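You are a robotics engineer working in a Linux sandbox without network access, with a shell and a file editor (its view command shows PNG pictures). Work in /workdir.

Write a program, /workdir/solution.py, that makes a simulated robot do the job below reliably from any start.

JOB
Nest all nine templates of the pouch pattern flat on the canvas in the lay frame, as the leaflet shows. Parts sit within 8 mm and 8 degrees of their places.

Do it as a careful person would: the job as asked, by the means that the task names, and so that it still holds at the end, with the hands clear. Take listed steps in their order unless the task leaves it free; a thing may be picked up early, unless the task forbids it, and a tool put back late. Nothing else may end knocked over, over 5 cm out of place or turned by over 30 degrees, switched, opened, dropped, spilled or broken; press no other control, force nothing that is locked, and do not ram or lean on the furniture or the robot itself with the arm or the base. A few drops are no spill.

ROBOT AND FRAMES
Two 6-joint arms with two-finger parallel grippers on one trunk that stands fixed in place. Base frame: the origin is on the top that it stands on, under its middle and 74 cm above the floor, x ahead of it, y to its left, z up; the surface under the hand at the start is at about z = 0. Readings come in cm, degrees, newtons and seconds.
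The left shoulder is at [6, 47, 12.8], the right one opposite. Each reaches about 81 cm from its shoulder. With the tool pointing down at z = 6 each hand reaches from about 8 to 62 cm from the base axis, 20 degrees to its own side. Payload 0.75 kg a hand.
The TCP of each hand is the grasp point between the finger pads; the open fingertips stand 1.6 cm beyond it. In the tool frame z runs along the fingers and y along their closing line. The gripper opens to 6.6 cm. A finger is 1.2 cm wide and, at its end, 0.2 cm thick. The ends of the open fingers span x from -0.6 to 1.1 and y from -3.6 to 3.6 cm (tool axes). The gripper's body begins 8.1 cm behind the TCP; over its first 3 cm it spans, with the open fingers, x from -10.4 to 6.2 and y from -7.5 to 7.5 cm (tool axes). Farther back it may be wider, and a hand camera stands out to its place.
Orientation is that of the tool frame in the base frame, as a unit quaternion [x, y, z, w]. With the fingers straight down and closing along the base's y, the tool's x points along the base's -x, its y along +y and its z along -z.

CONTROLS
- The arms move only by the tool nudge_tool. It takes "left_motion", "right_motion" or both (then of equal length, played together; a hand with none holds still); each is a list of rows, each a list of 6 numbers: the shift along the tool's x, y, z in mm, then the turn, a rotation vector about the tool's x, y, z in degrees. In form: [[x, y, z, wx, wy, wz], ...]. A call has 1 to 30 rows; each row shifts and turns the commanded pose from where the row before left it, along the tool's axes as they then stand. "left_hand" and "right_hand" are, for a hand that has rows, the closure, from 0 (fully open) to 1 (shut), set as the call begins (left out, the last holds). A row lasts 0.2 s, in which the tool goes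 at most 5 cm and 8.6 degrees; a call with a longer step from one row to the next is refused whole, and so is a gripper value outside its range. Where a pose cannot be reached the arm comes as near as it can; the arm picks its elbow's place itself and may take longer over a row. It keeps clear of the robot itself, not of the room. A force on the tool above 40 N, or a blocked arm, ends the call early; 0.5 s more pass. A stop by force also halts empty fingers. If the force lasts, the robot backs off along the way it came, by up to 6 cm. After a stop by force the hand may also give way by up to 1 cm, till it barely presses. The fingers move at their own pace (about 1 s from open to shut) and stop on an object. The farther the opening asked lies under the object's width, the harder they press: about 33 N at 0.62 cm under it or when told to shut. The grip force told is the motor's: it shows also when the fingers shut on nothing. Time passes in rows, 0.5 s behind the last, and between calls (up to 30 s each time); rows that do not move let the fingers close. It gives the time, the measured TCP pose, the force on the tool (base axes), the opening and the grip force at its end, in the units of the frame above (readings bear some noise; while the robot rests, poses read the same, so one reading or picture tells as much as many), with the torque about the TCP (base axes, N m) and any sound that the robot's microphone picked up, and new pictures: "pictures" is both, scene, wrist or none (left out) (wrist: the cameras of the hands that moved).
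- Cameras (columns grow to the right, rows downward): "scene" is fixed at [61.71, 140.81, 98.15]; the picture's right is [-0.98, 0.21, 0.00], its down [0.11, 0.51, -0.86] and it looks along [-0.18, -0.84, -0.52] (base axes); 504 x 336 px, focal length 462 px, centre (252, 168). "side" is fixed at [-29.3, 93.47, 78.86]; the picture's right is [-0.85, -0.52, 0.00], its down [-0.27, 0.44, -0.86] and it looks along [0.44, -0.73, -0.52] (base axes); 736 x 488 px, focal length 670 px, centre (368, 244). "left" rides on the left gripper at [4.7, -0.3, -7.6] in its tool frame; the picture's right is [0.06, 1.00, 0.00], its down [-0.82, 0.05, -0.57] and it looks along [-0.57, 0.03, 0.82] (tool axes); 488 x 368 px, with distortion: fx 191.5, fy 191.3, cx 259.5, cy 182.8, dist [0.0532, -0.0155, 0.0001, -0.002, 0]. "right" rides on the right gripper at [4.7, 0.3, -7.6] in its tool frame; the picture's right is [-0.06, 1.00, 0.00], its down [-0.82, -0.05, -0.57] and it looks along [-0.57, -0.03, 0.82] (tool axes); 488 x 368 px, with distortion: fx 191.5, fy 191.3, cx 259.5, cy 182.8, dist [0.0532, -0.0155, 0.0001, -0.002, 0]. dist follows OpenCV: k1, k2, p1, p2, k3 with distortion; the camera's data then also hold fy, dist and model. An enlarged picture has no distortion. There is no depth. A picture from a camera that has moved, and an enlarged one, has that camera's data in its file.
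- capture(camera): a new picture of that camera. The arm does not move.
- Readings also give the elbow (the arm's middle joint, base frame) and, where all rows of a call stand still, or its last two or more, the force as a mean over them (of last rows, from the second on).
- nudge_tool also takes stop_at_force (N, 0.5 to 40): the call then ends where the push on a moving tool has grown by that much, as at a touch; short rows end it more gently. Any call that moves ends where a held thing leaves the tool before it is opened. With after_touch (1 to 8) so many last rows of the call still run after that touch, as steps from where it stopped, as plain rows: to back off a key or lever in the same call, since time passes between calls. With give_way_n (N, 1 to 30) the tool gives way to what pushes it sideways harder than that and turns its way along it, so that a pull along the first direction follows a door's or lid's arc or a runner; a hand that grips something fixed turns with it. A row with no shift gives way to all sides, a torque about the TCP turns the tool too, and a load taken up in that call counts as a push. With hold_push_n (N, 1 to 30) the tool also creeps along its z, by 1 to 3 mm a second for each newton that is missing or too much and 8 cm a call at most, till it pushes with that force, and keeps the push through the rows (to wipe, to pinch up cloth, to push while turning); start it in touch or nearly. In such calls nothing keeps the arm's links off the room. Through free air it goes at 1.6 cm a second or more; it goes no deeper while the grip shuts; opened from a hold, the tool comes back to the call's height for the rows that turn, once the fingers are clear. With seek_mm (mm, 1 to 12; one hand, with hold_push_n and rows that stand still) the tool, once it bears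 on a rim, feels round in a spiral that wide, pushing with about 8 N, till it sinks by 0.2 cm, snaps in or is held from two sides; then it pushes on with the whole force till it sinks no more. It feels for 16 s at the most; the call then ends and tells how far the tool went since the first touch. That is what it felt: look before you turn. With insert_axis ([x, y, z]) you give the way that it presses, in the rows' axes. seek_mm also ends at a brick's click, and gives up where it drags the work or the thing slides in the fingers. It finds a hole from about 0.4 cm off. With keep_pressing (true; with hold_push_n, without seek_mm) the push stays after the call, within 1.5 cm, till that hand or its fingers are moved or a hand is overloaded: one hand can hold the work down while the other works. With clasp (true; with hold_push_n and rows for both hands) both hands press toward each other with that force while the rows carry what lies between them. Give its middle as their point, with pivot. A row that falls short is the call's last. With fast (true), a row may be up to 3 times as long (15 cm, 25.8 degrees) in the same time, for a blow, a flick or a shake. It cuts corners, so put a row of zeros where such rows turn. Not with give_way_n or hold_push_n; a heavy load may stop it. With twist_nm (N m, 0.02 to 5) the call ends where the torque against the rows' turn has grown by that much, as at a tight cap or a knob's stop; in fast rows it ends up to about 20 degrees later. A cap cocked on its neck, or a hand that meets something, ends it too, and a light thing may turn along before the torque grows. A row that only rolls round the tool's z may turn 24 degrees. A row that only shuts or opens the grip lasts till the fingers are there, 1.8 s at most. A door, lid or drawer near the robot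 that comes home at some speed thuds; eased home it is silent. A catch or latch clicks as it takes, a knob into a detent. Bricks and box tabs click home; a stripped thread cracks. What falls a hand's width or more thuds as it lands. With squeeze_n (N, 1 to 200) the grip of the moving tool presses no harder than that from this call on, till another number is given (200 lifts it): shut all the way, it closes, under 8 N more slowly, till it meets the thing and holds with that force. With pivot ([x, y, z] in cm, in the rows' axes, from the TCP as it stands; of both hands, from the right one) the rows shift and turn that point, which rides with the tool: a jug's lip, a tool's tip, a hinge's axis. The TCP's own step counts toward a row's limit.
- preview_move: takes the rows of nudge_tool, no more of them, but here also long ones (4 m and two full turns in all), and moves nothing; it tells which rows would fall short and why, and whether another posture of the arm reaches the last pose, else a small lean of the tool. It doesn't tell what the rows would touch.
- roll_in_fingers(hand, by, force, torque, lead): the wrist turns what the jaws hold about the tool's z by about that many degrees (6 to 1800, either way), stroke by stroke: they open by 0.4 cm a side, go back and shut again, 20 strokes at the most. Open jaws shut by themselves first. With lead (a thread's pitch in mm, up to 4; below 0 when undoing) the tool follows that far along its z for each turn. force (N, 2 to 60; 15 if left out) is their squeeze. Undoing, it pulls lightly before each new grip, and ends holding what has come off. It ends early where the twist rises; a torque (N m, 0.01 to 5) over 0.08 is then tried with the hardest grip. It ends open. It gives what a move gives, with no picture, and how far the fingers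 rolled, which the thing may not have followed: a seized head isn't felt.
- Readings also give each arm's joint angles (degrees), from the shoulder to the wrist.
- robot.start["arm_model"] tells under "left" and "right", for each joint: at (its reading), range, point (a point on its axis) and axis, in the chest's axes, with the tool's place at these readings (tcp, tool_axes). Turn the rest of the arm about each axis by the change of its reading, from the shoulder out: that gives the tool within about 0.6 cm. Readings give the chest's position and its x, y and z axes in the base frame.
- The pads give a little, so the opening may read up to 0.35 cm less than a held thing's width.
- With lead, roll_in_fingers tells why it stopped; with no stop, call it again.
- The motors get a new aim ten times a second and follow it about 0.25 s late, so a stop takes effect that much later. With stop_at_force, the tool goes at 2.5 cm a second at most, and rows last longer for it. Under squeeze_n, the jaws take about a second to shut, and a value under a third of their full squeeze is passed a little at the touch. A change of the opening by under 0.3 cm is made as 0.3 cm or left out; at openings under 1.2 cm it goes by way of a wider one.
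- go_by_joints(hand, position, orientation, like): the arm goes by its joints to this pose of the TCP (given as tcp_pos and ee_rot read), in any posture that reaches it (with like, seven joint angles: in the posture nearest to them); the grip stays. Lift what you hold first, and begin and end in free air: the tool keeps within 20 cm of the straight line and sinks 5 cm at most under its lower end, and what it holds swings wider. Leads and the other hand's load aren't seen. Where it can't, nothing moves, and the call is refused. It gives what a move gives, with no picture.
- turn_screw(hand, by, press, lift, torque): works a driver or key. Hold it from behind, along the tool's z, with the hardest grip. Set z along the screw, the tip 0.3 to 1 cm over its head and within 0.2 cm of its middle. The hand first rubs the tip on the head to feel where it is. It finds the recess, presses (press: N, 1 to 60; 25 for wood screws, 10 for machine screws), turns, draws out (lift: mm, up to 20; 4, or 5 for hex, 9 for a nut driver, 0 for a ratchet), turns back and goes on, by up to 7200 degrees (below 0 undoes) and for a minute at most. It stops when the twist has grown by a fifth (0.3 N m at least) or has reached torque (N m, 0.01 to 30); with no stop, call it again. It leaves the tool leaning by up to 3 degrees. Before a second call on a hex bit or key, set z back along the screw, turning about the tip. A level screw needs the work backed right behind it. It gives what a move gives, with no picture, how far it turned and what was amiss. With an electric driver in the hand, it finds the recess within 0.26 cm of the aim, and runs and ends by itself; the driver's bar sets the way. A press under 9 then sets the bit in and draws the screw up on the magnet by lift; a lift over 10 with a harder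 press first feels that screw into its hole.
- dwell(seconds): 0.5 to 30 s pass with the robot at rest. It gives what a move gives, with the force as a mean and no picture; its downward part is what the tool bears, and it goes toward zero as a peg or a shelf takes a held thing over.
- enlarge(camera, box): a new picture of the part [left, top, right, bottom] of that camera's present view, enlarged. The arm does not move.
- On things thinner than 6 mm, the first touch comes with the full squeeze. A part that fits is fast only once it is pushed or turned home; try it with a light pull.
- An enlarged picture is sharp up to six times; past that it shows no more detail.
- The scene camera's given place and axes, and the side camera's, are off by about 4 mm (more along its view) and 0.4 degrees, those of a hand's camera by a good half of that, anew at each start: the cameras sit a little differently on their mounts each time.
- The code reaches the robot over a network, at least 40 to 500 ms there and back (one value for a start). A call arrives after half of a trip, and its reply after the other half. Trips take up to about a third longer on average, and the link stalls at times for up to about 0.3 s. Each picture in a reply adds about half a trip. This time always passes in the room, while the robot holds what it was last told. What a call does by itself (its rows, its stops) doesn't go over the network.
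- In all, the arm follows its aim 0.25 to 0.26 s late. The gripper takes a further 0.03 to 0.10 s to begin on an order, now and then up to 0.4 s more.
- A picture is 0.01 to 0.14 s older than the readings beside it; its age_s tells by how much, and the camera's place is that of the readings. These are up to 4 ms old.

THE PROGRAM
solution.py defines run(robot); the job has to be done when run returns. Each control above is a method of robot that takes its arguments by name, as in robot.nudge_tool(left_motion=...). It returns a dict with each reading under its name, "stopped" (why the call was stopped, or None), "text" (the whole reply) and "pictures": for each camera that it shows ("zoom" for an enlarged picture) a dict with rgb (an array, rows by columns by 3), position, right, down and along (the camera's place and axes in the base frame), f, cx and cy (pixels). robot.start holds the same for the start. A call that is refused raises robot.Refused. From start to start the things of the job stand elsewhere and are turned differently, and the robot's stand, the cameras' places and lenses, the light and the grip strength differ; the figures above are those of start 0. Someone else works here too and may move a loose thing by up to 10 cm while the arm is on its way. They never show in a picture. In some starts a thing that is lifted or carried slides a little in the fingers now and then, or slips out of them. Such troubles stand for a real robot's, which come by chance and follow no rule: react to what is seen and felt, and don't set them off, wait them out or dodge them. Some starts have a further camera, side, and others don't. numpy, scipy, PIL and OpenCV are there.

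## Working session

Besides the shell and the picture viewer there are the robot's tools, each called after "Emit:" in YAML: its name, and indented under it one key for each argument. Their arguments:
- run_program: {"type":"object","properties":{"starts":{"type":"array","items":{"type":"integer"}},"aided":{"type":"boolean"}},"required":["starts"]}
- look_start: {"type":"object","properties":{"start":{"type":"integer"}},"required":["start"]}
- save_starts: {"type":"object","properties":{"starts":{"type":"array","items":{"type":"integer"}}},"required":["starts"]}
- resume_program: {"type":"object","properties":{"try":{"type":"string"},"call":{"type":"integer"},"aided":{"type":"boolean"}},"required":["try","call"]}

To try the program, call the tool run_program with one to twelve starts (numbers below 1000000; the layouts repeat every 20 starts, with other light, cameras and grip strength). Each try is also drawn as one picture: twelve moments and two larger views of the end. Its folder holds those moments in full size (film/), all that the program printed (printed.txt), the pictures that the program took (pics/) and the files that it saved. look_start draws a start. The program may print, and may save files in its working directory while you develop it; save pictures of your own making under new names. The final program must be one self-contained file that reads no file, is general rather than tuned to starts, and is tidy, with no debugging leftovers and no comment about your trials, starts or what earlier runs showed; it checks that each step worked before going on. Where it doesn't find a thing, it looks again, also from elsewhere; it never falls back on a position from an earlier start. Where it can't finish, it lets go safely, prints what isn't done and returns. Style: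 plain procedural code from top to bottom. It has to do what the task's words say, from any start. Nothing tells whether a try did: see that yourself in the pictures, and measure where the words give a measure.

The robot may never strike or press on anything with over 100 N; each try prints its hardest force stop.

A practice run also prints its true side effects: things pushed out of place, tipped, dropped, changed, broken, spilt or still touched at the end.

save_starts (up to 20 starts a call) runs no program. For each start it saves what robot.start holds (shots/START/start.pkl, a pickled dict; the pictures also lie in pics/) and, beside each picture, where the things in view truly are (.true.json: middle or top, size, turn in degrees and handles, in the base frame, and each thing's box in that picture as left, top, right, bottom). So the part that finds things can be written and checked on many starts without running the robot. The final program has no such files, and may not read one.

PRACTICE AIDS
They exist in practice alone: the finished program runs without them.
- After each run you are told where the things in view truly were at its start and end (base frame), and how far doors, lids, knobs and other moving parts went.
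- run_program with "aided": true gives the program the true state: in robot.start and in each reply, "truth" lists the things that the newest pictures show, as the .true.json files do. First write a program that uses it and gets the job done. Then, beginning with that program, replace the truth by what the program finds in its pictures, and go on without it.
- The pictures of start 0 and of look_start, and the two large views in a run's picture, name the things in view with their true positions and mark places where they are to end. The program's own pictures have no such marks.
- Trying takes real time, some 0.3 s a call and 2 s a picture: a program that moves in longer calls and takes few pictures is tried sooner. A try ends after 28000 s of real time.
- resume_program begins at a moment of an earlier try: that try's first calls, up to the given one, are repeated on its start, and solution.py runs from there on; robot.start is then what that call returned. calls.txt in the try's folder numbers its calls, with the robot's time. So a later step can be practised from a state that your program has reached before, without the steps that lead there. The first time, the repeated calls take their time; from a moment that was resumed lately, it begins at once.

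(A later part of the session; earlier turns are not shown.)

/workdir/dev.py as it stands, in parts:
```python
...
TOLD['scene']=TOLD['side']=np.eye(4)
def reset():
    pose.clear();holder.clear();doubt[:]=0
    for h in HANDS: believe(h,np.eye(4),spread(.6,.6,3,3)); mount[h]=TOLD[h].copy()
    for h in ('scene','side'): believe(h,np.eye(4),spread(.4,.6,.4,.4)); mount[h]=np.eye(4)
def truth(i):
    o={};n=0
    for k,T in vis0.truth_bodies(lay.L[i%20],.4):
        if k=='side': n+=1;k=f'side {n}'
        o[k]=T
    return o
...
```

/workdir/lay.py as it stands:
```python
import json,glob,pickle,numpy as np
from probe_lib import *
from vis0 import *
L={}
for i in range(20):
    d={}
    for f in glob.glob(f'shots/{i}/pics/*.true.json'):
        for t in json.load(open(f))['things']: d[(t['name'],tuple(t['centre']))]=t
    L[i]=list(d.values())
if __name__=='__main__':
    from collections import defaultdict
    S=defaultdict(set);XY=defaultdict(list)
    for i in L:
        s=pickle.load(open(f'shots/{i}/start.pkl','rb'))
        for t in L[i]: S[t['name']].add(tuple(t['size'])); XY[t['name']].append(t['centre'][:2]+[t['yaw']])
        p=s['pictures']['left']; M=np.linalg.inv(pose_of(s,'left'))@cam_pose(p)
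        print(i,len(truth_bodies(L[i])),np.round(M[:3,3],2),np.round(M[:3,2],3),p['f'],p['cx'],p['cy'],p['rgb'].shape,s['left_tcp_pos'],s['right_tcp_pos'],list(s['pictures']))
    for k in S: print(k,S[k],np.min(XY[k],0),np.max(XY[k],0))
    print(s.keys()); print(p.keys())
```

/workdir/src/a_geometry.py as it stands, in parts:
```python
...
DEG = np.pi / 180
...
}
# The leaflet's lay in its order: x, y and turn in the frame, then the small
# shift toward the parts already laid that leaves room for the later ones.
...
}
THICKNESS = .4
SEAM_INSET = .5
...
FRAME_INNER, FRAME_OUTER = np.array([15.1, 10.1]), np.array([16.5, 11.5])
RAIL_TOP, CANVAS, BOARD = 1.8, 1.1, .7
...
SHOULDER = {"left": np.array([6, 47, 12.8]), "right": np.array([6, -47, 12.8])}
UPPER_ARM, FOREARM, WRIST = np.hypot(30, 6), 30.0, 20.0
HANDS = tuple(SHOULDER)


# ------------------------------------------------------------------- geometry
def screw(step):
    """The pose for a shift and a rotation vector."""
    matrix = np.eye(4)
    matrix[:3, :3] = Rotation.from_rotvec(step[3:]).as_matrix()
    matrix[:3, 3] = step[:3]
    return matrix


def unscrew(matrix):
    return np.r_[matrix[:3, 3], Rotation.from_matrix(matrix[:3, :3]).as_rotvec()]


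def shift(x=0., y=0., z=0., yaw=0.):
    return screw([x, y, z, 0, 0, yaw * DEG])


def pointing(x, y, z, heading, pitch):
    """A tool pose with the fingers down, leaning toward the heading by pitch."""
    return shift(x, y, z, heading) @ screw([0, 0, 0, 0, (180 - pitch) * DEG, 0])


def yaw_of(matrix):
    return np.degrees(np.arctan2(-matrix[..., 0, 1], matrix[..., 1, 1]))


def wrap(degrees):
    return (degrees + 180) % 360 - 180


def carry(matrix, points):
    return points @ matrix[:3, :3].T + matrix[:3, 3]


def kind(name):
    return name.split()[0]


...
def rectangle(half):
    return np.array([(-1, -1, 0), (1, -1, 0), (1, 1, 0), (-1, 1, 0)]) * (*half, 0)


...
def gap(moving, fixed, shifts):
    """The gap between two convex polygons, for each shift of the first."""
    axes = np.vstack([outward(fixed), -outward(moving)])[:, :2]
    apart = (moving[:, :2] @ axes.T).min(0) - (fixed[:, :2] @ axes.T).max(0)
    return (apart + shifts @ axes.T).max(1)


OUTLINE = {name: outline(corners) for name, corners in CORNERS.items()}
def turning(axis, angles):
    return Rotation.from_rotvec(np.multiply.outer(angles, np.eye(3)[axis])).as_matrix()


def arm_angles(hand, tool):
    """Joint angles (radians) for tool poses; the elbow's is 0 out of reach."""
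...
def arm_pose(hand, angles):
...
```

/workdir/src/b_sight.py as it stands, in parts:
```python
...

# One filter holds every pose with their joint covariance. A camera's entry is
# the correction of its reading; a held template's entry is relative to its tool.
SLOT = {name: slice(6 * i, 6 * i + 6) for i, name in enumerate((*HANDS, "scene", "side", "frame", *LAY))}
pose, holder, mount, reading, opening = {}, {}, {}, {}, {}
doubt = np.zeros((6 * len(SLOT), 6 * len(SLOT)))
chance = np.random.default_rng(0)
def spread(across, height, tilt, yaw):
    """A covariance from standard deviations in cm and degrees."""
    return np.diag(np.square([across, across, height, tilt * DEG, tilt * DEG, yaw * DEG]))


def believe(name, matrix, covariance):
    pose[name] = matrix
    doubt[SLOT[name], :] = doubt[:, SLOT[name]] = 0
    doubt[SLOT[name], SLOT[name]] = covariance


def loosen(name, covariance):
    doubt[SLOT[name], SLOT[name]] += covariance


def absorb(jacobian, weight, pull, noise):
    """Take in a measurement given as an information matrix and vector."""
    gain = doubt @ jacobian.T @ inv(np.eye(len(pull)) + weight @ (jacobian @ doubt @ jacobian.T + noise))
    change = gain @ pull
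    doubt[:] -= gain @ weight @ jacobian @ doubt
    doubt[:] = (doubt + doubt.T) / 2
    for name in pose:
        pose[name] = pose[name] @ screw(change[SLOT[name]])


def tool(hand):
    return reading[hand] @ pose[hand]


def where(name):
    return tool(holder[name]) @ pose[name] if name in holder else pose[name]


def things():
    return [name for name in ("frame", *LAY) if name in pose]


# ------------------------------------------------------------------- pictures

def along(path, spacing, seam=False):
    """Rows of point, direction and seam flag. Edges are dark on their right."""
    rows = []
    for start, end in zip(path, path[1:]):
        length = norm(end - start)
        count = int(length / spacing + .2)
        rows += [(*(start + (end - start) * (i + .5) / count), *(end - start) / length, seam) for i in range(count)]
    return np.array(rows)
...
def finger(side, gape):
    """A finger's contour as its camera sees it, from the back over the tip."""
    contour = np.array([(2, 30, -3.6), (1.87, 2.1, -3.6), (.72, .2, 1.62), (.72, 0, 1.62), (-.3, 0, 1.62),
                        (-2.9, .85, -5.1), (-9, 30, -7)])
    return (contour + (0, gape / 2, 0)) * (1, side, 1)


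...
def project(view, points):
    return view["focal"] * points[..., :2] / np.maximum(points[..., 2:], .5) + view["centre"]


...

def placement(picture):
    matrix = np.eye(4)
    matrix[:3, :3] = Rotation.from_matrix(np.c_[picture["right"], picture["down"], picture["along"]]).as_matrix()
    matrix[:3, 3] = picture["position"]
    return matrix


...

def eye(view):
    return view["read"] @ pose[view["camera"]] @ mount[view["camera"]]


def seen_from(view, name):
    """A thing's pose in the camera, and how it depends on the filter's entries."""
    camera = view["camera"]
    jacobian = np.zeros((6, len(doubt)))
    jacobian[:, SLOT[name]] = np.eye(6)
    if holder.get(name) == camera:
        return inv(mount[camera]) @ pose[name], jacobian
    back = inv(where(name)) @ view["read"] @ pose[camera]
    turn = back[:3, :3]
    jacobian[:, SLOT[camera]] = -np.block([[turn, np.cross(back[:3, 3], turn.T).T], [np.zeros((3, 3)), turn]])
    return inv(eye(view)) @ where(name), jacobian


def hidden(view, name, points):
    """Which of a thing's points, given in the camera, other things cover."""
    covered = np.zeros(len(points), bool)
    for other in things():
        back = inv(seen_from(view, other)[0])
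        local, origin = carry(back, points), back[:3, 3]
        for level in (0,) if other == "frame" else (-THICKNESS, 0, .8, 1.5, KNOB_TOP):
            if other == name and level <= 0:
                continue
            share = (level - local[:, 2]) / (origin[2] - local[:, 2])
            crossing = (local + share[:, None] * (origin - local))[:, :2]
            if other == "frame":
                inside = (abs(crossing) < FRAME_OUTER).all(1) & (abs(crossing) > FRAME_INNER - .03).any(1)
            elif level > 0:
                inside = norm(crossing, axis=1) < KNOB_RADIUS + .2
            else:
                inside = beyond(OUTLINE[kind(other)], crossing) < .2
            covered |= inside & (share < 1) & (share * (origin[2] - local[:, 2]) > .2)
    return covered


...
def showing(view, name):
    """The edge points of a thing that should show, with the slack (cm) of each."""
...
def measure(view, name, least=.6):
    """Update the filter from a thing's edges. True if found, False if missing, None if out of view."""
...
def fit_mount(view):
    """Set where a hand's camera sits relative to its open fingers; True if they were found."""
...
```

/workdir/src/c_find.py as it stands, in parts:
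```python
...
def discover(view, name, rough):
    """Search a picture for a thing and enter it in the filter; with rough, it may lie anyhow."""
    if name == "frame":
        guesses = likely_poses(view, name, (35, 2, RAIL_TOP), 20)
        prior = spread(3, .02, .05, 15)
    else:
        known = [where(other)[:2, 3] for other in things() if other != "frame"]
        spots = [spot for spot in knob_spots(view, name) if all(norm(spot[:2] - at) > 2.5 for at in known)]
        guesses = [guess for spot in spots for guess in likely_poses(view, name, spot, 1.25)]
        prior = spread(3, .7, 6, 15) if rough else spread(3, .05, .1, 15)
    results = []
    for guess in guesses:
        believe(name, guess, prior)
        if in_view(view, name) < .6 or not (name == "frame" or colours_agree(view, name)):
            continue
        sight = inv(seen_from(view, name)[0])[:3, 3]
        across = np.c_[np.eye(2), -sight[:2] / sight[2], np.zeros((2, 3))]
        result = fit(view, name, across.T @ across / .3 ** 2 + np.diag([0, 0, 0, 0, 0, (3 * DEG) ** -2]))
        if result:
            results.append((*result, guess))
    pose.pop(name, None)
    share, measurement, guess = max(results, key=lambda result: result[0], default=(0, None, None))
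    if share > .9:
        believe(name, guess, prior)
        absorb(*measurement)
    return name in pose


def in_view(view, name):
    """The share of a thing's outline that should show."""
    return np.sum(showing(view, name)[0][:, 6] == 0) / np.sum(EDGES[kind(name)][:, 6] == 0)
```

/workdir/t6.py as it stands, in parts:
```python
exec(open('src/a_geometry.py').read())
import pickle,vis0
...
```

```bash
cd /workdir; cp -r src src_v0; python - <<'E'
s=open('src/a_geometry.py').read()
old=s[s.index("# The leaflet's lay in"):s.index("THICKNESS =")]
s=s.replace(old,'''# The leaflet's lay: x, y and turn in the frame, and the step that adds the part.
LAY = {
    "tab": (12.1, 8.1, 0, 2),
    "gusset": (-2.9, 8.1, 0, 2),
    "face": (-5.6, 1.4, 0, 3),
    "side 1": (-12.9, 1.4, 0, 3),
    "side 2": (12.9, 1.4, 180, 4),
    "body": (5.2, 1.4, 0, 4),
    "pocket": (11.5, -6.7, 0, 5),
    "sole": (2.0, -6.7, 0, 5),
    "flap": (-9.5, -6.7, 0, 5),
}
''')
s=s.replace('''HANDS = tuple(SHOULDER)
''','''HANDS = tuple(SHOULDER)
SIDE = {"left": 1, "right": -1}
''')
open('src/a_geometry.py','w').write(s)
s=open('src/b_sight.py').read()
s=s.replace('(*HANDS, "scene", "side", "frame", *LAY)','(*HANDS, "frame", *LAY)')
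s=s.replace("A camera's entry is\n# the correction","A hand's entry is\n# the correction")
old=s[s.index("def placement("):s.index("def eye(view)")]
s=s.replace(old,'''def nominal_mount(hand):
    side, matrix = SIDE[hand], np.eye(4)
    axes = [(.06 * side, .9982, 0), (-.8168, .0491 * side, -.5748), (-.5738, .0345 * side, .8183)]
    matrix[:3, :3] = Rotation.from_matrix(np.transpose(axes)).as_matrix()
    matrix[:3, 3] = 4.7, -.3 * side, -7.6
    return matrix


def make_view(hand, picture, blank_fingers=True):
    """An undistorted picture from a hand's camera, ready for measuring."""
    rgb = cv2.GaussianBlur(picture["rgb"].astype(np.float32), (0, 0), .7)
    view = {"hand": hand, "rgb": rgb, "focal": picture["f"], "centre": np.array([picture["cx"], picture["cy"]]) - .5}
    if blank_fingers:
        mask = np.zeros(rgb.shape[:2], np.uint8)
        for side in (-1, 1):
            contour = project(view, carry(inv(mount[hand]), finger(side, opening[hand])))
            cv2.fillPoly(mask, [np.int32(contour)], 1)
        rgb[cv2.dilate(mask, np.ones((11, 11))) > 0] = np.nan
    view["grey"] = rgb.mean(2)
    return view


''')
s=s.replace('''    return view["read"] @ pose[view["camera"]] @ mount[view["camera"]]''','''    return tool(view["hand"]) @ mount[view["hand"]]''')
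old=s[s.index("def seen_from("):s.index("def hidden(")]
s=s.replace(old,'''def seen_from(view, name):
    """A thing's pose in the camera, and how it depends on the filter's entries."""
    hand = view["hand"]
    jacobian = np.zeros((6, len(doubt)))
    jacobian[:, SLOT[name]] = np.eye(6)
    if holder.get(name) != hand:
        back = inv(where(name)) @ tool(hand)
        turn = back[:3, :3]
        jacobian[:, SLOT[hand]] = -np.block([[turn, np.cross(back[:3, 3], turn.T).T], [np.zeros((3, 3)), turn]])
    return inv(eye(view)) @ where(name), jacobian


''')
s=s.replace('view["camera"]','view["hand"]')
s=s.replace('''def things():
    return [name for name in ("frame", *LAY) if name in pose]
''','''def things():
    return [name for name in ("frame", *LAY) if name in pose]


def held(hand):
    return next((name for name in holder if holder[name] == hand), None)


def forget(name):
    last_seen[name] = where(name)
    del pose[name]
    holder.pop(name, None)
''')
s=s.replace("pose, holder, mount, reading, opening = {}, {}, {}, {}, {}","pose, holder, last_seen, mount, reading, opening = {}, {}, {}, {}, {}, {}")
open('src/b_sight.py','w').write(s)
s=open('src/c_find.py').read()
s=s.replace('''        believe(name, guess, prior)
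        absorb(*measurement)
''','''        believe(name, guess, prior)
        absorb(*measurement)
        if name == "frame" and name in last_seen and abs(wrap(yaw_of(guess) - yaw_of(last_seen[name]))) > 90:
            turn_round(name)
''')
open('src/c_find.py','w').write(s)
s=open('src/b_sight.py').read()
s=s.replace('''def absorb(''','''def turn_round(name):
    """Describe a thing that looks the same both ways by its other way."""
    pose[name] = pose[name] @ shift(yaw=180)
    signs = np.ones(len(doubt))
    signs[SLOT[name]] = -1, -1, 1, -1, -1, 1
    doubt[:] *= np.outer(signs, signs)


def absorb(''')
open('src/b_sight.py','w').write(s)
E
cat > src/d_move.py <<'E'


# --------------------------------------------------------------------- moving

class Setback(Exception):
    """A step did not work; the job goes on from what can be seen."""


SAFE_HEIGHT = 9.5
JOINT_LOW, JOINT_HIGH = np.array([[-170, -90, 6, -171, 4, -171], [170, 80, 160, 171, 124, 171]]) * DEG
SMALLEST_STEP = np.array([.04, .05, .06, .12, .12, .2]) * DEG
# Gripper corners and fingertips in the tool frame.
GRIPPER = np.array([(x, y, -8.1) for x in (-10.4, 6.2) for y in (-7.5, 7.5)] + [(0, 0, -20), (0, 0, 1.6)])
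command = {}
extra_lead = {hand: np.zeros((2, 6)) for hand in HANDS}


def note(reply):
    """Keep the readings. The farther a hand went, the less its correction holds."""
    for hand in HANDS:
        matrix = np.eye(4)
        matrix[:3, :3] = Rotation.from_quat(reply[hand + "_ee_rot"]).as_matrix()
        matrix[:3, 3] = reply[hand + "_tcp_pos"]
        step = unscrew(inv(reading.get(hand, matrix)) @ matrix)
        way = norm(step[:3]) + norm(step[3:]) / DEG / 3
        if way > .05:
            length, angle = min(.02 + .012 * way, .6), min(.1 + .05 * way, 2.5)
            loosen(hand, spread(length, length, angle, angle))
        reading[hand], opening[hand] = matrix, reply[hand + "_opening"]


def jump(robot, hand, goal):
    """A move by the joints, after which the commanded pose is known."""
    command[hand] = goal
    note(robot.go_by_joints(hand=hand, position=goal[:3, 3].tolist(),
                            orientation=Rotation.from_matrix(goal[:3, :3]).as_quat().tolist()))


def send(robot, hand, poses, closure=None):
    """Command a hand through poses. If it is stopped, it rises clear."""
    rows = []
    for goal in poses:
        step = unscrew(inv(command[hand]) @ goal)
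        count = int(max(norm(step[:3]) / 4.8, norm(step[3:]) / DEG / 8.4)) + 1
        piece = screw(step / count)
        for i in range(count):
            rows.append([*(screw(-i * step / count)[:3, :3] @ step[:3] * 10 / count), *step[3:] / DEG / count])
        command[hand] = goal
    grip = {} if closure is None else {hand + "_hand": closure}
    for start in range(0, len(rows), 30):
        reply = robot.nudge_tool(**{hand + "_motion": np.array(rows[start:start + 30]).tolist()}, **grip)
        note(reply)
        if reply["stopped"] or "out of reach" in reply["text"]:
            if reading[hand][2, 3] < SAFE_HEIGHT:
                note(robot.nudge_tool(**{hand + "_motion": [[*(10 * reading[hand][2, :3]).tolist(), 0, 0, 0]] * 5}))
            jump(robot, hand, reading[hand])
            raise Setback(f"the {hand} hand was stopped")


def sag(hand, angles):
    """How far each joint comes to rest from its command under gravity."""
    _, shoulder, elbow, roll, pitch, _ = angles
    slope = shoulder + elbow
    out = np.sin(slope) * np.cos(pitch) + np.cos(slope) * np.sin(pitch) * np.cos(roll)
    rolling = -np.sin(slope) * np.sin(pitch) * np.sin(roll)
    pitching = np.sin(slope) * np.cos(pitch) * np.cos(roll) + np.cos(slope) * np.sin(pitch)
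    return np.array([0, .95 * np.sin(shoulder) + .65 * np.sin(slope) + .3 * out, .47,
                     rolling + .17 * SIDE[hand], .4 * pitching, -.2 * SIDE[hand]]) * DEG


def friction(angles):
    """How far each joint trails its command."""
    return np.array([.23, .43 + .5 * abs(np.sin(angles[1])), .38, .15, .12, .3]) * DEG


def follow(robot, hand, goals, closure=None, learn=True):
    """Take the true tool through poses, leading each joint by its sag and friction."""
    aims = np.clip(arm_angles(hand, np.array(goals) @ inv(pose[hand])), JOINT_LOW, JOINT_HIGH)
    mark, sense, rows = arm_angles(hand, reading[hand]), np.zeros(6), []
    for aim in aims:
        moves = abs(aim - mark) > SMALLEST_STEP
        sense, mark = np.where(moves, np.sign(aim - mark), sense), np.where(moves, aim, mark)
        lead = np.choose((sense + 1).astype(int), [extra_lead[hand][0], extra_lead[hand].mean(0), extra_lead[hand][1]])
        rows.append(mark - sag(hand, mark) + sense * friction(mark) + lead)
    rows += [rows[-1], rows[-1], mark - sag(hand, mark) + extra_lead[hand].mean(0)]
    send(robot, hand, [arm_pose(hand, np.clip(row, JOINT_LOW, JOINT_HIGH)) for row in rows], closure)
    if learn:
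        short = np.clip(mark - arm_angles(hand, reading[hand]), -.5 * DEG, .5 * DEG)
        extra_lead[hand] = np.clip(extra_lead[hand] + .35 * short * [sense < 0, sense > 0], -.8 * DEG, .8 * DEG)


def work_fingers(robot, hand, closure):
    """Open or shut the fingers with the arm at ease."""
    angles = arm_angles(hand, reading[hand])
    send(robot, hand, [arm_pose(hand, angles - sag(hand, angles) + extra_lead[hand].mean(0))] * 6, closure)


def line(start, end, pace=1.):
    """Poses along a straight way, about pace cm apart."""
    offset, turn = end[:3, 3] - start[:3, 3], unscrew(inv(start) @ end)[3:]
    count = int(max(norm(offset), norm(turn) / DEG / 2) / pace) + 1
    return [shift(*offset * k / count) @ start @ screw([0, 0, 0, *turn * k / count]) for k in range(1, count + 1)]


def raised(matrix, height):
    return shift(z=max(height - matrix[2, 3], 0)) @ matrix


def strain(hand, tools):
    """A cost for joints near their limits: below 1 with ease, above 100 out of reach."""
    angles = arm_angles(hand, tools) / DEG
    low = ([-100, -30, 48, -130, 35, -135] - angles) / [50, 40, 28, 33, 20, 28]
    high = (angles - [100, 62, 122, 130, 110, 135]) / [50, 15, 22, 33, 11, 28]
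    excess = np.maximum(np.maximum(low, high), 0)
    return (3 * excess ** 2 + 100 * excess * (excess > 1)).sum(-1)


def crowding(tools, points=GRIPPER, known_free=0.):
    """A cost for points of a tool near the post behind the frame or the leaflet leaning beyond it."""
    places = points @ tools[..., :3, :3].swapaxes(-1, -2) + tools[..., None, :3, 3]
    reach = carry(pose["frame"], rectangle(FRAME_OUTER))[:, 0].max() + 2 if "frame" in pose else 0
    ahead = places[..., 0] - .5 * places[..., 2] - max(reach, known_free, 47) + 1.5
    behind = 9 - norm(places[..., :2], axis=-1)
    return np.maximum(np.maximum(ahead, behind).max(-1), 0) ** 2 / 2


def route(hand, start, end, load=np.zeros((0, 3))):
    """The easiest of a few ways across, turning about the vertical as the wrist allows, and its cost."""
    bearings = [np.degrees(np.arctan2(*(matrix[:2, 3] - SHOULDER[hand][:2])[::-1])) for matrix in (start, end)]
    turn = bearings[1] - bearings[0] + wrap(yaw_of(end) - bearings[1]) - wrap(yaw_of(start) - bearings[0])
    lean = unscrew(inv(start) @ shift(yaw=-turn) @ end)[3:]
    offset = end[:3, 3] - start[:3, 3]
    count = int(max(norm(offset) / 2.2, (abs(turn) + norm(lean) / DEG) / 3.5)) + 2
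    share = (1 - np.cos(np.pi * np.arange(1, count + 1) / count)) / 2
    options = []
    for timing in (1, .5, 2):
        for bulge in (0, -5, 5, -10, 10):
            path = np.tile(np.eye(4), (count, 1, 1))
            path[:, :3, :3] = (turning(2, turn * DEG * share ** timing) @ start[:3, :3]
                               @ Rotation.from_rotvec(np.outer(share, lean)).as_matrix())
            path[:, :3, 3] = start[:3, 3] + np.outer(share, offset)
            path[:, 0, 3] += bulge * 4 * share * (1 - share)
            cost = strain(hand, path) + crowding(path, np.vstack([GRIPPER, load]))
            options.append((cost.max() + cost.mean() + abs(bulge) / 50 + (timing != 1) / 10, list(path)))
    return min(options, key=lambda option: option[0])


def load_of(hand):
    """The outline of what a hand holds, in the tool frame."""
    name = held(hand)
    return carry(pose[name], OUTLINE[kind(name)]) if name else np.zeros((0, 3))


def travel(robot, hand, goal, closure=None):
    """Rise clear of the knobs and go across to a pose that is clear of them too."""
    start = raised(tool(hand), SAFE_HEIGHT)
    if start[2, 3] > tool(hand)[2, 3] + 1:
        follow(robot, hand, line(tool(hand), start))
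    follow(robot, hand, route(hand, start, goal, load_of(hand))[1], closure)


def parking(hand):
    return pointing(35, 43 * SIDE[hand], 27, -60 * SIDE[hand], 0)


def make_room(robot, hand):
    """Take the other hand out of this one's way."""
    other = HANDS[1 - HANDS.index(hand)]
    if reading[other][1, 3] * SIDE[other] < 36 or reading[other][2, 3] < 18:
        travel(robot, other, parking(other))
E
cat > src/e_plan.py <<'E'


# ------------------------------------------------------------------- planning

LAID = CANVAS + THICKNESS - RAIL_TOP
HOVER = 6.
# Tool poses that take a knob's head between the fingertips, relative to its template.
HEADINGS, PITCHES = np.array([(h, p) for h in range(0, 360, 10) for p in (-15, -8, 0, 8, 16, 24, 31, 38)]).T
GRASPS = np.array([pointing(0, 0, 1.6, h, p) @ shift(-.2, 0, -.65) for h, p in zip(HEADINGS, PITCHES)])


def place_of(name):
    """Where the leaflet wants a template, relative to the frame."""
    x, y, turn, _ = LAY[name]
    return shift(x, y, LAID, turn)


def in_frame(name):
    return inv(pose["frame"]) @ where(name)


def footprint(name, matrix):
    return carry(matrix, OUTLINE[kind(name)]) * (1, 1, 0)


def lodgers(name):
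    """The other templates that lie in or on the frame."""
    return [other for other in things() if other not in ("frame", name) and other not in holder
            and (abs(footprint(other, in_frame(other))[:, :2]) < FRAME_OUTER).all(1).any()]


def gaps(name, matrix, shifts):
    """For each shift of a pose in the frame: the gaps to the rails and to each template there."""
    polygon = footprint(name, matrix)
    rails = np.minimum(FRAME_INNER - polygon.max(0)[:2] - shifts, FRAME_INNER + polygon.min(0)[:2] + shifts)
    return np.column_stack([rails] + [gap(polygon, footprint(other, in_frame(other)), shifts) for other in lodgers(name)])


def square(half, pitch):
    steps = np.arange(-half, half + pitch / 2, pitch)
    return np.array([(x, y) for x in steps for y in steps])


def resting_pose(name):
    """A template's place, moved a little to fit its neighbours and to leave room for later ones."""
    shifts = square(.3, .025)
    score = -20 * (np.maximum(.17 - gaps(name, place_of(name), shifts), 0) ** 2).sum(1) - 2 * (shifts ** 2).sum(1)
    later = [gap(footprint(name, place_of(name)), footprint(other, place_of(other)), shifts)
             for other in LAY if other != name and other not in lodgers(name)]
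    for room in later:
        score -= 3 * np.maximum(.6 - room, 0) ** 2 * (room[len(room) // 2] < .3) / len(later) ** .5
    return shift(*shifts[score.argmax()]) @ place_of(name)


def entry_pose(name, rest):
    """Where to lower a template with most room before it slides to rest, and that room."""
    shifts = square(2, .05)
    room = gaps(name, rest, shifts).min(1)
    best = np.argmax(np.minimum(room, .9) - .06 * norm(shifts, axis=1))
    return shift(*shifts[best]) @ rest, room[best]


def grasp_costs(hand, name, matrix):
    """The cost of each grasp on a template that lies at a pose."""
    tools = matrix @ GRASPS
    cost = np.maximum(strain(hand, tools), strain(hand, shift(z=HOVER) @ tools))
    cost += crowding(tools, known_free=matrix[0, 3] + 4) + (PITCHES / 24) ** 4 + (PITCHES / 40) ** 2
    if name == "gusset":
        cost += 8 * np.cos(HEADINGS * DEG) ** 4
    return cost


def best_grasp(name, start, goal):
    """Cost, hand and grasp for taking a template from one pose to another."""
    options = []
    for hand in HANDS:
        for turn in (0, 180) if name in ("gusset", "sole") else (0,):
            cost = .5 * grasp_costs(hand, name, start) + grasp_costs(hand, name, goal @ shift(yaw=turn))
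            options.append((cost.min(), hand, GRASPS[cost.argmin()], turn))
    return min(options, key=lambda option: option[0])


def free_spots(name):
    """Poses on bare canvas where a template can wait to be taken anew."""
    shifts, spots = square(12, 3), []
    for turn in range(0, 360, 30):
        for y in (0, -6.7):
            matrix = shift(0, y, LAID, turn)
            spots += [shift(*offset) @ matrix for offset in shifts[gaps(name, matrix, shifts).min(1) > .25]]
    return spots


def plan(name):
    """Cost, hand, grasp and the pose on the way (if any) for laying a template."""
    goal = pose["frame"] @ place_of(name)
    cost, hand, grasp, turn = best_grasp(name, pose[name], goal)
    best = cost, hand, grasp, turn, None
    if cost > 5:
        spots = free_spots(name)
        for i in chance.permutation(len(spots))[:80]:
            cost, *how = best_grasp(name, pose[name], pose["frame"] @ spots[i])
            cost += 3 + best_grasp(name, pose["frame"] @ spots[i], goal)[0]
            if cost < best[0]:
                best = cost, *how, spots[i]
    return best


def choose_frame_end():
    """The frame looks the same from both ends; lay the pattern the way that is easier to reach."""
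    totals = []
    for _ in range(2):
        turn_round("frame")
        totals.append(sum(min(best_grasp(name, pose[name], pose["frame"] @ place_of(name))[0], 12)
                          for name in LAY if name in pose))
    if totals[0] < totals[1]:
        turn_round("frame")


def viewpoint(hand, x, y, height):
    """Cost and tool pose for looking at a point on the table."""
    options = np.array([shift(x, y, height, heading) @ pointing(-6 - height * np.tan(pitch * DEG), 0, 0, 0, pitch)
                        for heading in range(0, 360, 15) for pitch in (-8, 0, 8, 16)])
    cost = strain(hand, options) + crowding(options) + 10 * (1 + options[:, 2, 2]) + chance.uniform(0, .3, len(options))
    cost += .5 * np.abs(wrap(yaw_of(options) + 90 * SIDE[hand])) / 90
    return cost.min(), options[cost.argmin()]
E
sed -i 's/\[abc\]_/[a-e]_/' dev.py; python - <<'E'
s=open('/workdir/dev.py').read()
s=s[:s.index('TOLD={}')]+'''def reset():
    pose.clear();holder.clear();last_seen.clear();doubt[:]=0
    for h in HANDS: believe(h,np.eye(4),spread(.6,.6,3,3)); mount[h]=nominal_mount(h)
'''+s[s.index('def truth(i)'):]
open('/workdir/dev.py','w').write(s)
E
cat > t19.py <<'E'
exec(open('dev.py').read())
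def leaf_clear(i,pts):
    L=[t for t in lay.L[i] if t['name']=='pouch leaflet']
    if not L: return 99
    T=shift(*L[0]['centre'][:2],0,L[0]['yaw']+90); p=carry(inv(T),pts)
    return np.maximum((-9.65+.5*p[:,2]-p[:,0])*.89,abs(p[:,1])-21).min()
for i in range(20):
    reset(); TR=truth(i); t0=time.time()
    for n,T in TR.items(): believe(n,T,spread(.05,.01,.03,.3))
    if len(TR)<10: print(i,'incomplete truth',[n for n in LAY if n not in TR])
    choose_frame_end(); out=[]; lc=99
    for n in LAY:
        if n not in pose: continue
        for rep in range(3):
            c,h,G,turn,spot=plan(n); rest=resting_pose(n) if spot is None else spot; e,room=entry_pose(n,rest)
            goal=pose['frame']@rest@shift(yaw=turn); A=shift(z=HOVER)@pose[n]@G; B=shift(z=HOVER)@goal@G; ld=carry(inv(G),OUTLINE[kind(n)])
            rc,path=route(h,A,B,ld)
            lc=min(lc,*[leaf_clear(i,carry(T,np.vstack([GRIPPER,ld]))) for T in path+[pose[n]@G,goal@G]])
            out.append(f"{n[:2]}{h[0].upper()}{c:.0f}/{rc:.0f}p{np.degrees(np.arccos(-G[2,2])):.0f}"+('*' if spot is not None else ''))
            if i==0: print(n,(rest[:2,3]-place_of(n)[:2,3]),e[:2,3]-rest[:2,3],round(room,2))
            pose[n]=goal
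            if spot is None: break
    print(i,f'{time.time()-t0:.0f}s leaf {lc:.1f}',*out)
E
python t19.py
```

```text
tab [0.1  0.05] [-0.75 -0.75] 0.9
gusset [0.   0.08] [ 0.05 -0.15] 0.25
face [0.   0.13] [ 0.   -0.75] 0.9
side 1 [0.   0.13] [ 0.15 -1.8 ] 0.35
side 2 [0.05 0.1 ] [-0.75 -0.75] 0.9
body [0.  0.1] [ 0. -2.] 0.54
pocket [0.05 0.  ] [-0.1   0.05] 0.25
sole [0.1 0. ] [-0.1   0.05] 0.25
flap [0. 0.] [0.05 0.05] 0.25
0 0s leaf 5.4 taR0/0p8 guL2/0p24 faL1/0p16 siR1/0p16 siR0/0p0 boR0/0p0 poL0/0p8 soR1/0p16 flL0/0p8
1 0s leaf 4.7 taR0/0p8 guL0/0p8 faL0/0p0 siR2/0p24 siR0/0p0 boR0/0p0 poL1/0p15 soR1/0p16 flL0/0p0
2 1s leaf 2.3 taR1/0p15 guL0/0p8 faL0/0p0 siR3/0p0* siL0/0p8 siR0/0p0 boR1/0p16 poL0/0p8 soR1/0p16 flL0/0p0
3 0s leaf 4.7 taR0/0p0 guL0/0p0 faL0/0p0 siR3/2p16 siR1/0p16 boR2/4p16 poL1/0p8 soR6/1p31 flL0/0p0
4 0s leaf 5.4 taR0/0p8 guL3/1p24 faL1/0p16 siR1/0p16 siR0/0p8 boR0/0p0 poL0/0p8 soR1/0p16 flL0/0p8
5 0s leaf 3.7 taR0/0p8 guL1/1p16 faL0/0p8 siR2/0p24 siR0/0p8 boR0/0p8 poL0/0p0 soR2/0p24 flL0/0p8
6 1s leaf 4.1 taR0/0p15 guL0/0p0 faL0/0p0 siR3/0p0* siL0/0p0 siR0/0p0 boR1/0p15 poL1/0p8 soR0/0p8 flL0/0p0
7 1s leaf 3.8 taR0/0p8 guL0/0p0 faL0/0p0 siR3/0p0* siL0/0p0 siR0/0p0 boR0/7p8 poL0/0p8 soR0/0p8 flL0/0p0
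8 0s leaf 99.0 taR0/0p0 guL4/2p24 faL1/0p15 siR4/2p24 siR0/0p8 boR0/0p0 poL13/2p38 soR0/0p0 flL0/0p0
9 1s leaf 3.0 taR0/0p8 guL1/0p15 faL0/0p0 siR3/0p0* siL0/0p8 siR0/0p0 boR0/0p8 poL2/0p24 soR0/0p0 flL0/0p0
10 1s leaf 99.0 taR1/0p8 guL2/0p24 faL0/0p8 siR3/0p8* siL0/0p8 siR0/0p0 boR0/0p8 poL2/0p24 soR0/0p8 flL0/0p0
11 0s leaf 99.0 taR0/0p0 guL0/0p8 faL0/0p0 siR0/0p15 siR0/0p8 boR0/0p0 poL0/0p8 soR2/1p16 flL0/0p0
12 1s leaf 6.0 taR1/0p15 guL0/0p0 faL0/0p0 siR3/0p0* siL0/0p0 siR0/0p0 boR0/0p8 poL1/1p15 soR0/0p0 flL0/0p0
13 1s leaf 5.1 taR0/0p0 guL2/2p16 faL0/0p8 siR3/0p0* siL0/0p8 siR0/0p0 boR0/0p0 poL0/0p8 soR1/0p15 flL0/0p0
14 0s leaf 4.1 taR0/0p8 guL3/1p24 faL1/0p16 siR1/0p16 siR0/0p0 boR0/0p0 poL0/0p0 soR0/0p8 flL0/0p8
15 0s leaf 5.0 taR0/0p8 guL2/0p24 faL0/10p8 siR4/2p24 siR0/0p0 boR0/0pnan poL2/0p24 soR0/0p0 flL0/0p0
16 0s leaf 1.7 taR1/0p8 guL0/0p0 faL0/0pnan siR0/0p8 siR1/0p16 boR1/0p16 poL0/0p8 soR4/2p24 flL0/0p0
17 1s leaf 3.0 taR1/0p15 guL0/0p8 faL0/0p0 siR3/0p8* siL0/0p0 siR0/0p0 boR1/0p16 poL2/1p15 soR0/0p15 flL0/0p0
18 1s leaf 6.1 taR0/0p8 guL1/0p16 faL0/0p0 siR3/0p0* siL0/0p8 siR0/0p0 boR0/0p0 poL0/0p8 soR1/0p16 flL0/0p0
19 0s leaf 5.8 taR0/0p8 guL0/0p0 faL0/0p0 siR4/2p24 siR0/0p0 boR0/0p8 poL0/0p8 soR3/1p24 flL0/0p0/workdir/t19.py:19: RuntimeWarning: invalid value encountered in arccos
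  out.append(f"{n[:2]}{h[0].upper()}{c:.0f}/{rc:.0f}p{np.degrees(np.arccos(-G[2,2])):.0f}"+('*' if spot is not None else ''))
```

```bash
cd /workdir; python - <<'E'
s=open('src/a_geometry.py').read()
s=s.replace('''    "tab": (12.1, 8.1, 0, 2),
    "gusset": (-2.9, 8.1, 0, 2),
    "face": (-5.6, 1.4, 0, 3),
    "side 1": (-12.9, 1.4, 0, 3),
''','''    "gusset": (-2.9, 8.1, 0, 2),
    "tab": (12.1, 8.1, 0, 2),
    "side 1": (-12.9, 1.4, 0, 3),
    "face": (-5.6, 1.4, 0, 3),
''').replace('THICKNESS = .4','SAME_BOTH_WAYS = ("gusset", "sole")\nTHICKNESS = .4')
open('src/a_geometry.py','w').write(s)
s=open('src/e_plan.py').read()
s=s.replace('''if name in ("gusset", "sole")''','''if name in SAME_BOTH_WAYS''')
old=s[s.index("def resting_pose"):s.index("def grasp_costs")]
s=s.replace(old,'''def resting_pose(name):
    """A template's place, moved a little to fit its neighbours and to leave room for later ones."""
    shifts, polygon = square(.3, .025), footprint(name, place_of(name))
    room = gaps(name, place_of(name), shifts)
    cost = (100 * np.maximum(.11 - room, 0) ** 2 + np.maximum(.35 - room, 0) ** 2).sum(1) + 3 * (shifts ** 2).sum(1)
    for other in set(LAY) - {name, *lodgers(name)}:
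        room = gap(polygon, footprint(other, place_of(other)), shifts)
        if room[len(room) // 2] < .3:
            cost += 2 * (.8 - room) ** 2
    return shift(*shifts[cost.argmin()]) @ place_of(name)


def entry_pose(name, rest):
    """Where to lower a template with most room before it slides to rest, and that room."""
    shifts = square(2, .05)
    room = gaps(name, rest, shifts)
    best = np.argmin(np.exp(-room / .2).sum(1) + .05 * norm(shifts, axis=1))
    return shift(*shifts[best]) @ rest, room[best].min()


''')
s=s.replace(".min(1) > .25]]",".min(1) > .2]]")
open('src/e_plan.py','w').write(s)
s=open('src/d_move.py').read()
s=s.replace("        piece = screw(step / count)\n","")
open('src/d_move.py','w').write(s)
E
cat > src/f_job.py <<'E'


# -------------------------------------------------------------------- looking

MIDDLE = [[110, 0, 410, 228]]
WIDE = [[50, 0, 460, 310]]
HALVES = [[10, 0, 270, 198], [228, 0, 488, 198]]
# Points on the table to search round: the boards and the frame, then the rest.
SEARCH = [(36, 37), (36, -31), (34, 4), (36, 25), (36, -20), (34, -4), (36, 48), (36, -43), (24, 30), (24, -30),
          (48, 30), (48, -30), (22, 12), (22, -12), (44, 12), (44, -12), (30, 58), (30, -56), (48, 48), (48, -46)]
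calibrated, confirmed = set(), set()


def zoom(robot, hand, box):
    return robot.enlarge(camera=hand, box=box)["pictures"]["zoom"]


def measure_all(views, names):
    """Measure things, the best seen first. Gives those found, and those clearly missing."""
    found, missing = set(), set()
    pairs = [(len(showing(view, name)[0]), i, name) for i, view in enumerate(views) for name in names]
    for _, i, name in sorted(pairs, reverse=True):
        result = measure(views[i], name)
        if result:
            found.add(name)
        elif result is not None and in_view(views[i], name) > (.12 if name == "frame" else .25):
            missing.add(name)
    return found, missing - found


def look(robot, hand, boxes):
    """Bring the filter up to date from a hand's camera, and forget what is no longer there."""
    if held(hand) and opening[hand] < 1.2:
        forget(held(hand))
    if held(hand):
        loosen(held(hand), spread(.02, .02, .2, .2))
    views = [make_view(hand, zoom(robot, hand, box)) for box in boxes]
    found, missing = measure_all(views, things())
    if missing - set(holder) and not found - set(holder):
        loosen(hand, spread(.5, .5, 2, 2))
        again, missing = measure_all(views, missing)
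        found |= again
    for name in missing:
        loosen(name, spread(.4, .2, 4, 6))
    again, missing = measure_all(views, missing)
    found |= again
    for name in missing - set(holder):
        forget(name)
    confirmed.update(name for name in found if sum(in_view(view, name) for view in views) > .55)
    return views, found


def search(robot, x, y, height):
    """Look at a point on the table with the hand that sees it best, and find what is missing there."""
    _, goal, hand = min(((*viewpoint(hand, x, y, height), hand) for hand in HANDS if not held(hand)),
                        key=lambda option: option[0] - y * SIDE[option[2]] / 100)
    make_room(robot, hand)
    travel(robot, hand, goal, 0)
    if hand not in calibrated:
        if opening[hand] < 6.3 or not fit_mount(make_view(hand, zoom(robot, hand, MIDDLE[0]), False)):
            return
        calibrated.add(hand)
    find_missing(look(robot, hand, MIDDLE if height > 26 else WIDE)[0])


def find_missing(views):
    for view in views:
        for name in ("frame", *LAY):
            if name not in pose:
                discover(view, name, name in last_seen)


def survey(robot):
    """Find every thing that is missing: where it was last, then all over, then all over from lower down."""
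    missing = [name for name in ("frame", *LAY) if name not in pose]
    points = [(*last_seen[name][:2, 3], 22) for name in missing if name in last_seen]
    points += [(x, y, height if abs(y) > 15 else 23) for height in (29, 20) for x, y in SEARCH]
    for point in points:
        if len(things()) == len(LAY) + 1:
            return
        search(robot, *point)


# ------------------------------------------------------------ taking and laying

NARROW, LET_GO = .42, .52


def require(*names):
    for name in names:
        if name not in pose:
            raise Setback(f"the {name} is not where it was")


def misfit(hand, goal):
    """How far (cm) the tool, or a corner of what it holds, is from where the goal puts it."""
    points = load_of(hand) if held(hand) else 3 * np.vstack([np.eye(3)[:2], -np.eye(3)[:2]])
    return norm((carry(tool(hand), points) - carry(goal, points)) * (1, 1, .7), axis=1).max()


def settle(robot, hand, goal, tolerance, closure=None, learn=True):
    """Go straight to a pose, and correct by the readings till it is reached."""
    for _ in range(4):
        follow(robot, hand, line(tool(hand), goal), closure, learn)
        if misfit(hand, goal) < tolerance:
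            return


def pick(robot, hand, name, grasp):
    planned = pose[name]
    make_room(robot, hand)
    travel(robot, hand, shift(z=HOVER + 2) @ planned @ grasp, 0)
    find_missing(look(robot, hand, WIDE)[0])
    for lift, tolerance in ((3, .3), (0, .16)):
        for _ in range(4):
            require(name)
            moved = unscrew(inv(planned) @ pose[name])
            if norm(moved[:3]) > 3 or norm(moved[3:]) > 15 * DEG:
                raise Setback(f"the {name} has moved")
            settle(robot, hand, shift(z=lift) @ pose[name] @ grasp, tolerance / 1.5, NARROW)
            found = look(robot, hand, MIDDLE)[1]
            if name in found and misfit(hand, shift(z=lift) @ pose[name] @ grasp) < tolerance:
                break
        require(name)
        if misfit(hand, shift(z=lift) @ pose[name] @ grasp) > 2 * tolerance:
            raise Setback(f"the fingers did not get to the knob of the {name}")
    confirmed.clear()
    work_fingers(robot, hand, 1)
    if not 1.35 < opening[hand] < 2:
        work_fingers(robot, hand, NARROW)
        raise Setback(f"the fingers missed the knob of the {name}")
    believe(name, inv(tool(hand)) @ pose[name], spread(.12, .1, 1, 1.5))
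    holder[name] = hand
    follow(robot, hand, line(tool(hand), shift(z=HOVER) @ tool(hand)))
    look(robot, hand, WIDE)
    require(name)


def heights(name):
    """How far the corners of a template are above where they would lie on the canvas."""
    return carry(in_frame(name), OUTLINE[kind(name)])[:, 2] - LAID


def bring(robot, hand, name, target, tolerance, learn=True):
    """Move the held template to a pose in the frame and look. Gives how far off it is."""
    settle(robot, hand, pose["frame"] @ target @ inv(pose[name]), tolerance, learn=learn)
    for other in lodgers(name) if heights(name).min() < .6 else ():
        loosen(other, spread(.04, 0, 0, .3))
    found = look(robot, hand, HALVES)[1]
    require(name, "frame")
    if name not in found:
        raise Setback(f"the {name} does not show in the fingers")
    return misfit(hand, pose["frame"] @ target @ inv(pose[name]))


def lay(robot, hand, name, spot):
    """Lower the held template where it has most room, slide it to rest and let go."""
    rest = resting_pose(name) if spot is None else spot
    travel(robot, hand, pose["frame"] @ shift(z=HOVER) @ entry_pose(name, rest)[0] @ inv(pose[name]))
    loosen(name, spread(.05, .05, .7, .7))
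    look(robot, hand, WIDE)
    require(name, "frame")
    for _ in range(10):
        rest = resting_pose(name) if spot is None else spot
        entry, room = entry_pose(name, rest)
        if room < .08:
            raise Setback(f"there is no room for the {name}")
        off = bring(robot, hand, name, shift(z=1.1) @ entry, min(room / 3, .2))
        if off > .35 or gaps(name, in_frame(name), np.zeros((1, 2))).min() < min(room / 2, .3):
            continue
        bring(robot, hand, name, shift(z=.12) @ entry, .12)
        if heights(name).max() < .36 and gaps(name, in_frame(name), np.zeros((1, 2))).min() > -.05:
            break
    else:
        raise Setback(f"the {name} did not go down")
    for _ in range(5):
        if bring(robot, hand, name, shift(z=.06) @ rest, .08, False) < (.13 if spot is None else .3):
            break
    work_fingers(robot, hand, LET_GO)
    believe(name, where(name), spread(.1, .1, .7, 1))
    del holder[name]
    confirmed.clear()
    follow(robot, hand, line(tool(hand), shift(z=HOVER + 3) @ tool(hand)))
    work_fingers(robot, hand, 0)
    look(robot, hand, WIDE)


# -------------------------------------------------------------------- the job

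def in_place(name):
    if name not in pose or "frame" not in pose or name in holder:
        return False
    off = inv(place_of(name)) @ in_frame(name)
    turn = abs(wrap(2 * yaw_of(off)) / 2 if name in SAME_BOTH_WAYS else yaw_of(off))
    return norm(off[:2, 3]) < .55 and turn < 4 and heights(name).max() < .25


def next_move():
    """The template to move next, and how: of the earliest open step, one out of easy reach goes first."""
    due = [name for name in LAY if not in_place(name)]
    plans = [(plan(name), name) for name in due if LAY[name][3] == LAY[due[0]][3]]
    (cost, hand, grasp, turn, spot), name = max(plans, key=lambda entry: entry[0][0] * (entry[0][4] is not None))
    if cost > 100:
        raise Setback(f"the {name} is out of reach")
    if turn:
        turn_round(name)
    return hand, name, shift(yaw=turn) @ grasp, spot


def run(robot):
    for hand in HANDS:
        believe(hand, np.eye(4), spread(.6, .6, 3, 3))
        mount[hand] = nominal_mount(hand)
    note(robot.start)
    for hand in HANDS:
        jump(robot, hand, parking(hand))
    survey(robot)
    choose_frame_end()
    for _ in range(22):
        try:
            for hand in HANDS:
                if held(hand):
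                    lay(robot, hand, held(hand), None)
            survey(robot)
            require("frame", *LAY)
            if not all(map(in_place, LAY)):
                hand, name, grasp, spot = next_move()
                pick(robot, hand, name, grasp)
                lay(robot, hand, name, spot)
            elif confirmed >= set(LAY):
                break
            else:
                search(robot, *pose[min(set(LAY) - confirmed)][:2, 3], 16)
        except Setback as setback:
            print(setback)
    for hand in HANDS:
        travel(robot, hand, parking(hand))
    print("not done:", [name for name in LAY if not in_place(name)])
E
cat > devwrap.py <<'E'


# ---- development wrapper
import pickle, time, traceback, builtins
_T=[]; _S=[]; _n=[0]; _t=[0]
def _log(*a): _T.append(f'{_n[0]} {_t[0]:.0f}s '+' '.join(str(x) for x in a))
np.set_printoptions(precision=2,suppress=True,linewidth=250)
def _nice(T):
    v=unscrew(T); return np.r_[v[:3],v[3:]/DEG]
class _R:
    def __init__(s,r): s.r=r; s.start=r.start; s.Refused=r.Refused
    def __getattr__(s,k):
        def f(**kw):
            _n[0]+=1; r=getattr(s.r,k)(**kw); _t[0]=r.get('t',_t[0])
            if k=='enlarge':
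                p=r['pictures']['zoom']
                _S.append(('pic',_n[0],kw,{a:p[a] for a in('f','cx','cy')},pickle.loads(pickle.dumps(dict(pose=pose,holder=holder,mount=mount,reading=reading,opening=opening,doubt=doubt.astype(np.float32))))))
            else:
                _S.append(('move',_n[0],{a:b for a,b in r.items() if a not in('pictures','text','truth')},dict(command)))
                if r['stopped'] or 'out of reach' in r['text']: _log('STOP',r['text'][:300].replace('\n','; '))
            return r
        return f
def _wrap(name,before=None,after=None):
    f=globals()[name]
    def g(*a,**k):
        b=before(*a,**k) if before else None
        r=f(*a,**k)
        if after: after(b,r,*a,**k)
        return r
    globals()[name]=g
_fits=[]
_wrap('fit',after=lambda b,r,v,n,*a: r and not a and _fits.append(f'{n[:2]}{n[-1] if n[-1] in "12" else ""}{r[0]*100:.0f}'))
def _alook(b,r,robot,h,boxes):
    _log('  look',h[0],'d',_nice(inv(b)@pose[h]),*_fits); _fits.clear()
_wrap('look',lambda robot,h,boxes:pose[h].copy(),_alook)
_wrap('discover',after=lambda b,r,v,n,rough: r and _log('found',n,_nice(pose[n])))
_wrap('forget',lambda n:_log('FORGET',n))
_wrap('search',lambda robot,*a:_log('search',np.array(a)))
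_wrap('pick',lambda robot,h,n,g:_log('PICK',h,n,'pitch',round(np.degrees(np.arcsin(np.clip(-g[2,0],-1,1)))),'head',round(yaw_of(g))),lambda b,r,robot,h,n,g:_log('  held',_nice(g@pose[n]),opening[h]))
_wrap('lay',lambda robot,h,n,s:_log('LAY',n,'' if s is None else 'aside'),lambda b,r,robot,h,n,s:n in pose and 'frame' in pose and _log('  LAID',n,_nice(inv(place_of(n))@in_frame(n))))
_wrap('settle',lambda *a,**k:_n[0],lambda b,r,robot,h,g,tol,*a,**k:_log('  settle',_n[0]-b,f'{misfit(h,g):.2f}/{tol:.2f}'))
_wrap('bring',after=lambda b,r,robot,h,n,t,*a,**k:_log(f'  bring z{t[2,3]-LAID:.2f} off {r:.2f}',_nice(inv(t)@in_frame(n)),f'gap {gaps(n,in_frame(n),np.zeros((1,2))).min():.2f} h {heights(n).min():.2f} {heights(n).max():.2f}'))
def print(*a): _log('PRINT',*a); builtins.print(*a)
_run=run
def run(robot):
    try: _run(_R(robot))
    except Exception: _log(traceback.format_exc()); builtins.print(traceback.format_exc()[-400:])
    finally:
        for n in LAY:
            if n in pose and 'frame' in pose: _log('END',n,_nice(inv(place_of(n))@in_frame(n)))
        open('trace.txt','w').write('\n'.join(_T)+'\n'); pickle.dump(_S,open('log.pkl','wb'))
E
cat > build.sh <<'E'
#!/bin/sh
cd /workdir; cat src/[a-f]_*.py > solution.py
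[ "$1" = final ] || cat devwrap.py >> solution.py
python -m py_compile solution.py && wc -l solution.py
E
chmod +x build.sh; sed -i 's/\[a-e\]_/[a-f]_/' dev.py; ./build.sh; python t19.py 2>/dev/null | head -18 | cut -c1-170
```

```text
1155 solution.py
gusset [-0.1   0.12] [ 0.9 -0.9] 0.97
tab [0.  0.1] [ 0.  -0.8] 0.25
side 1 [-0.1   0.18] [ 0.9  -0.85] 1.0
face [-0.2   0.23] [ 1.   -0.85] 0.95
side 2 [0.1  0.18] [-0.9 -0.9] 1.0
body [-0.02  0.2 ] [-0.05 -2.  ] 0.66
pocket [0.1  0.03] [-0.8  0. ] 0.24
sole [0.18 0.03] [-0.8  0. ] 0.23
flap [0.03 0.03] [0.05 0.  ] 0.23
0 0s leaf 5.3 guL2/0p24 taR0/0p8 siR1/0p16 faL1/0p16 siR0/0p0 boR0/0p0 poL0/0p8 soR1/0p16 flL0/0p8
1 0s leaf 4.7 guL0/0p8 taR0/0p8 siR2/0p24 faL0/0p0 siR0/0p0 boR0/0p0 poL1/0p15 soR1/0p16 flL0/0p0
2 0s leaf 2.3 guL0/0p8 taR1/0p15 siR3/0p8* siL0/0p0 faL0/0p0 siR0/0p0 boR1/0p16 poL0/0p8 soR1/0p16 flL0/0p0
3 0s leaf 4.7 guL0/0p0 taR0/0p0 siR3/2p16 faL0/0p0 siR1/0p16 boR2/4p16 poL1/0p8 soR6/1p31 flL0/0p0
4 0s leaf 5.4 guL3/1p24 taR0/0p8 siR1/0p16 faL1/0p16 siR0/0p8 boR0/0p0 poL0/0p8 soR1/0p16 flL0/0p8
5 0s leaf 3.7 guL1/1p16 taR0/0p8 siR2/0p24 faL0/0p8 siR0/0p8 boR0/0p8 poL0/0p0 soR2/0p24 flL0/0p8
6 1s leaf 4.1 guL0/0p0 taR0/0p15 siR3/0p0* siL0/0p0 faL0/0p0 siR0/0p0 boR1/0p15 poL1/0p8 soR0/0p8 flL0/0p0
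7 1s leaf 3.8 guL0/0p0 taR0/0p8 siR3/0pnan* siL0/0p0 faL0/0p0 siR0/0p0 boR0/7p8 poL0/0p8 soR0/0p8 flL0/0p0
8 0s leaf 99.0 guL4/2p24 taR0/0p0 siR4/2p24 faL1/0p15 siR0/0p8 boR0/0p0 poL3/0p0* poR0/0p8 soR0/0p0 flL0/0p0
```

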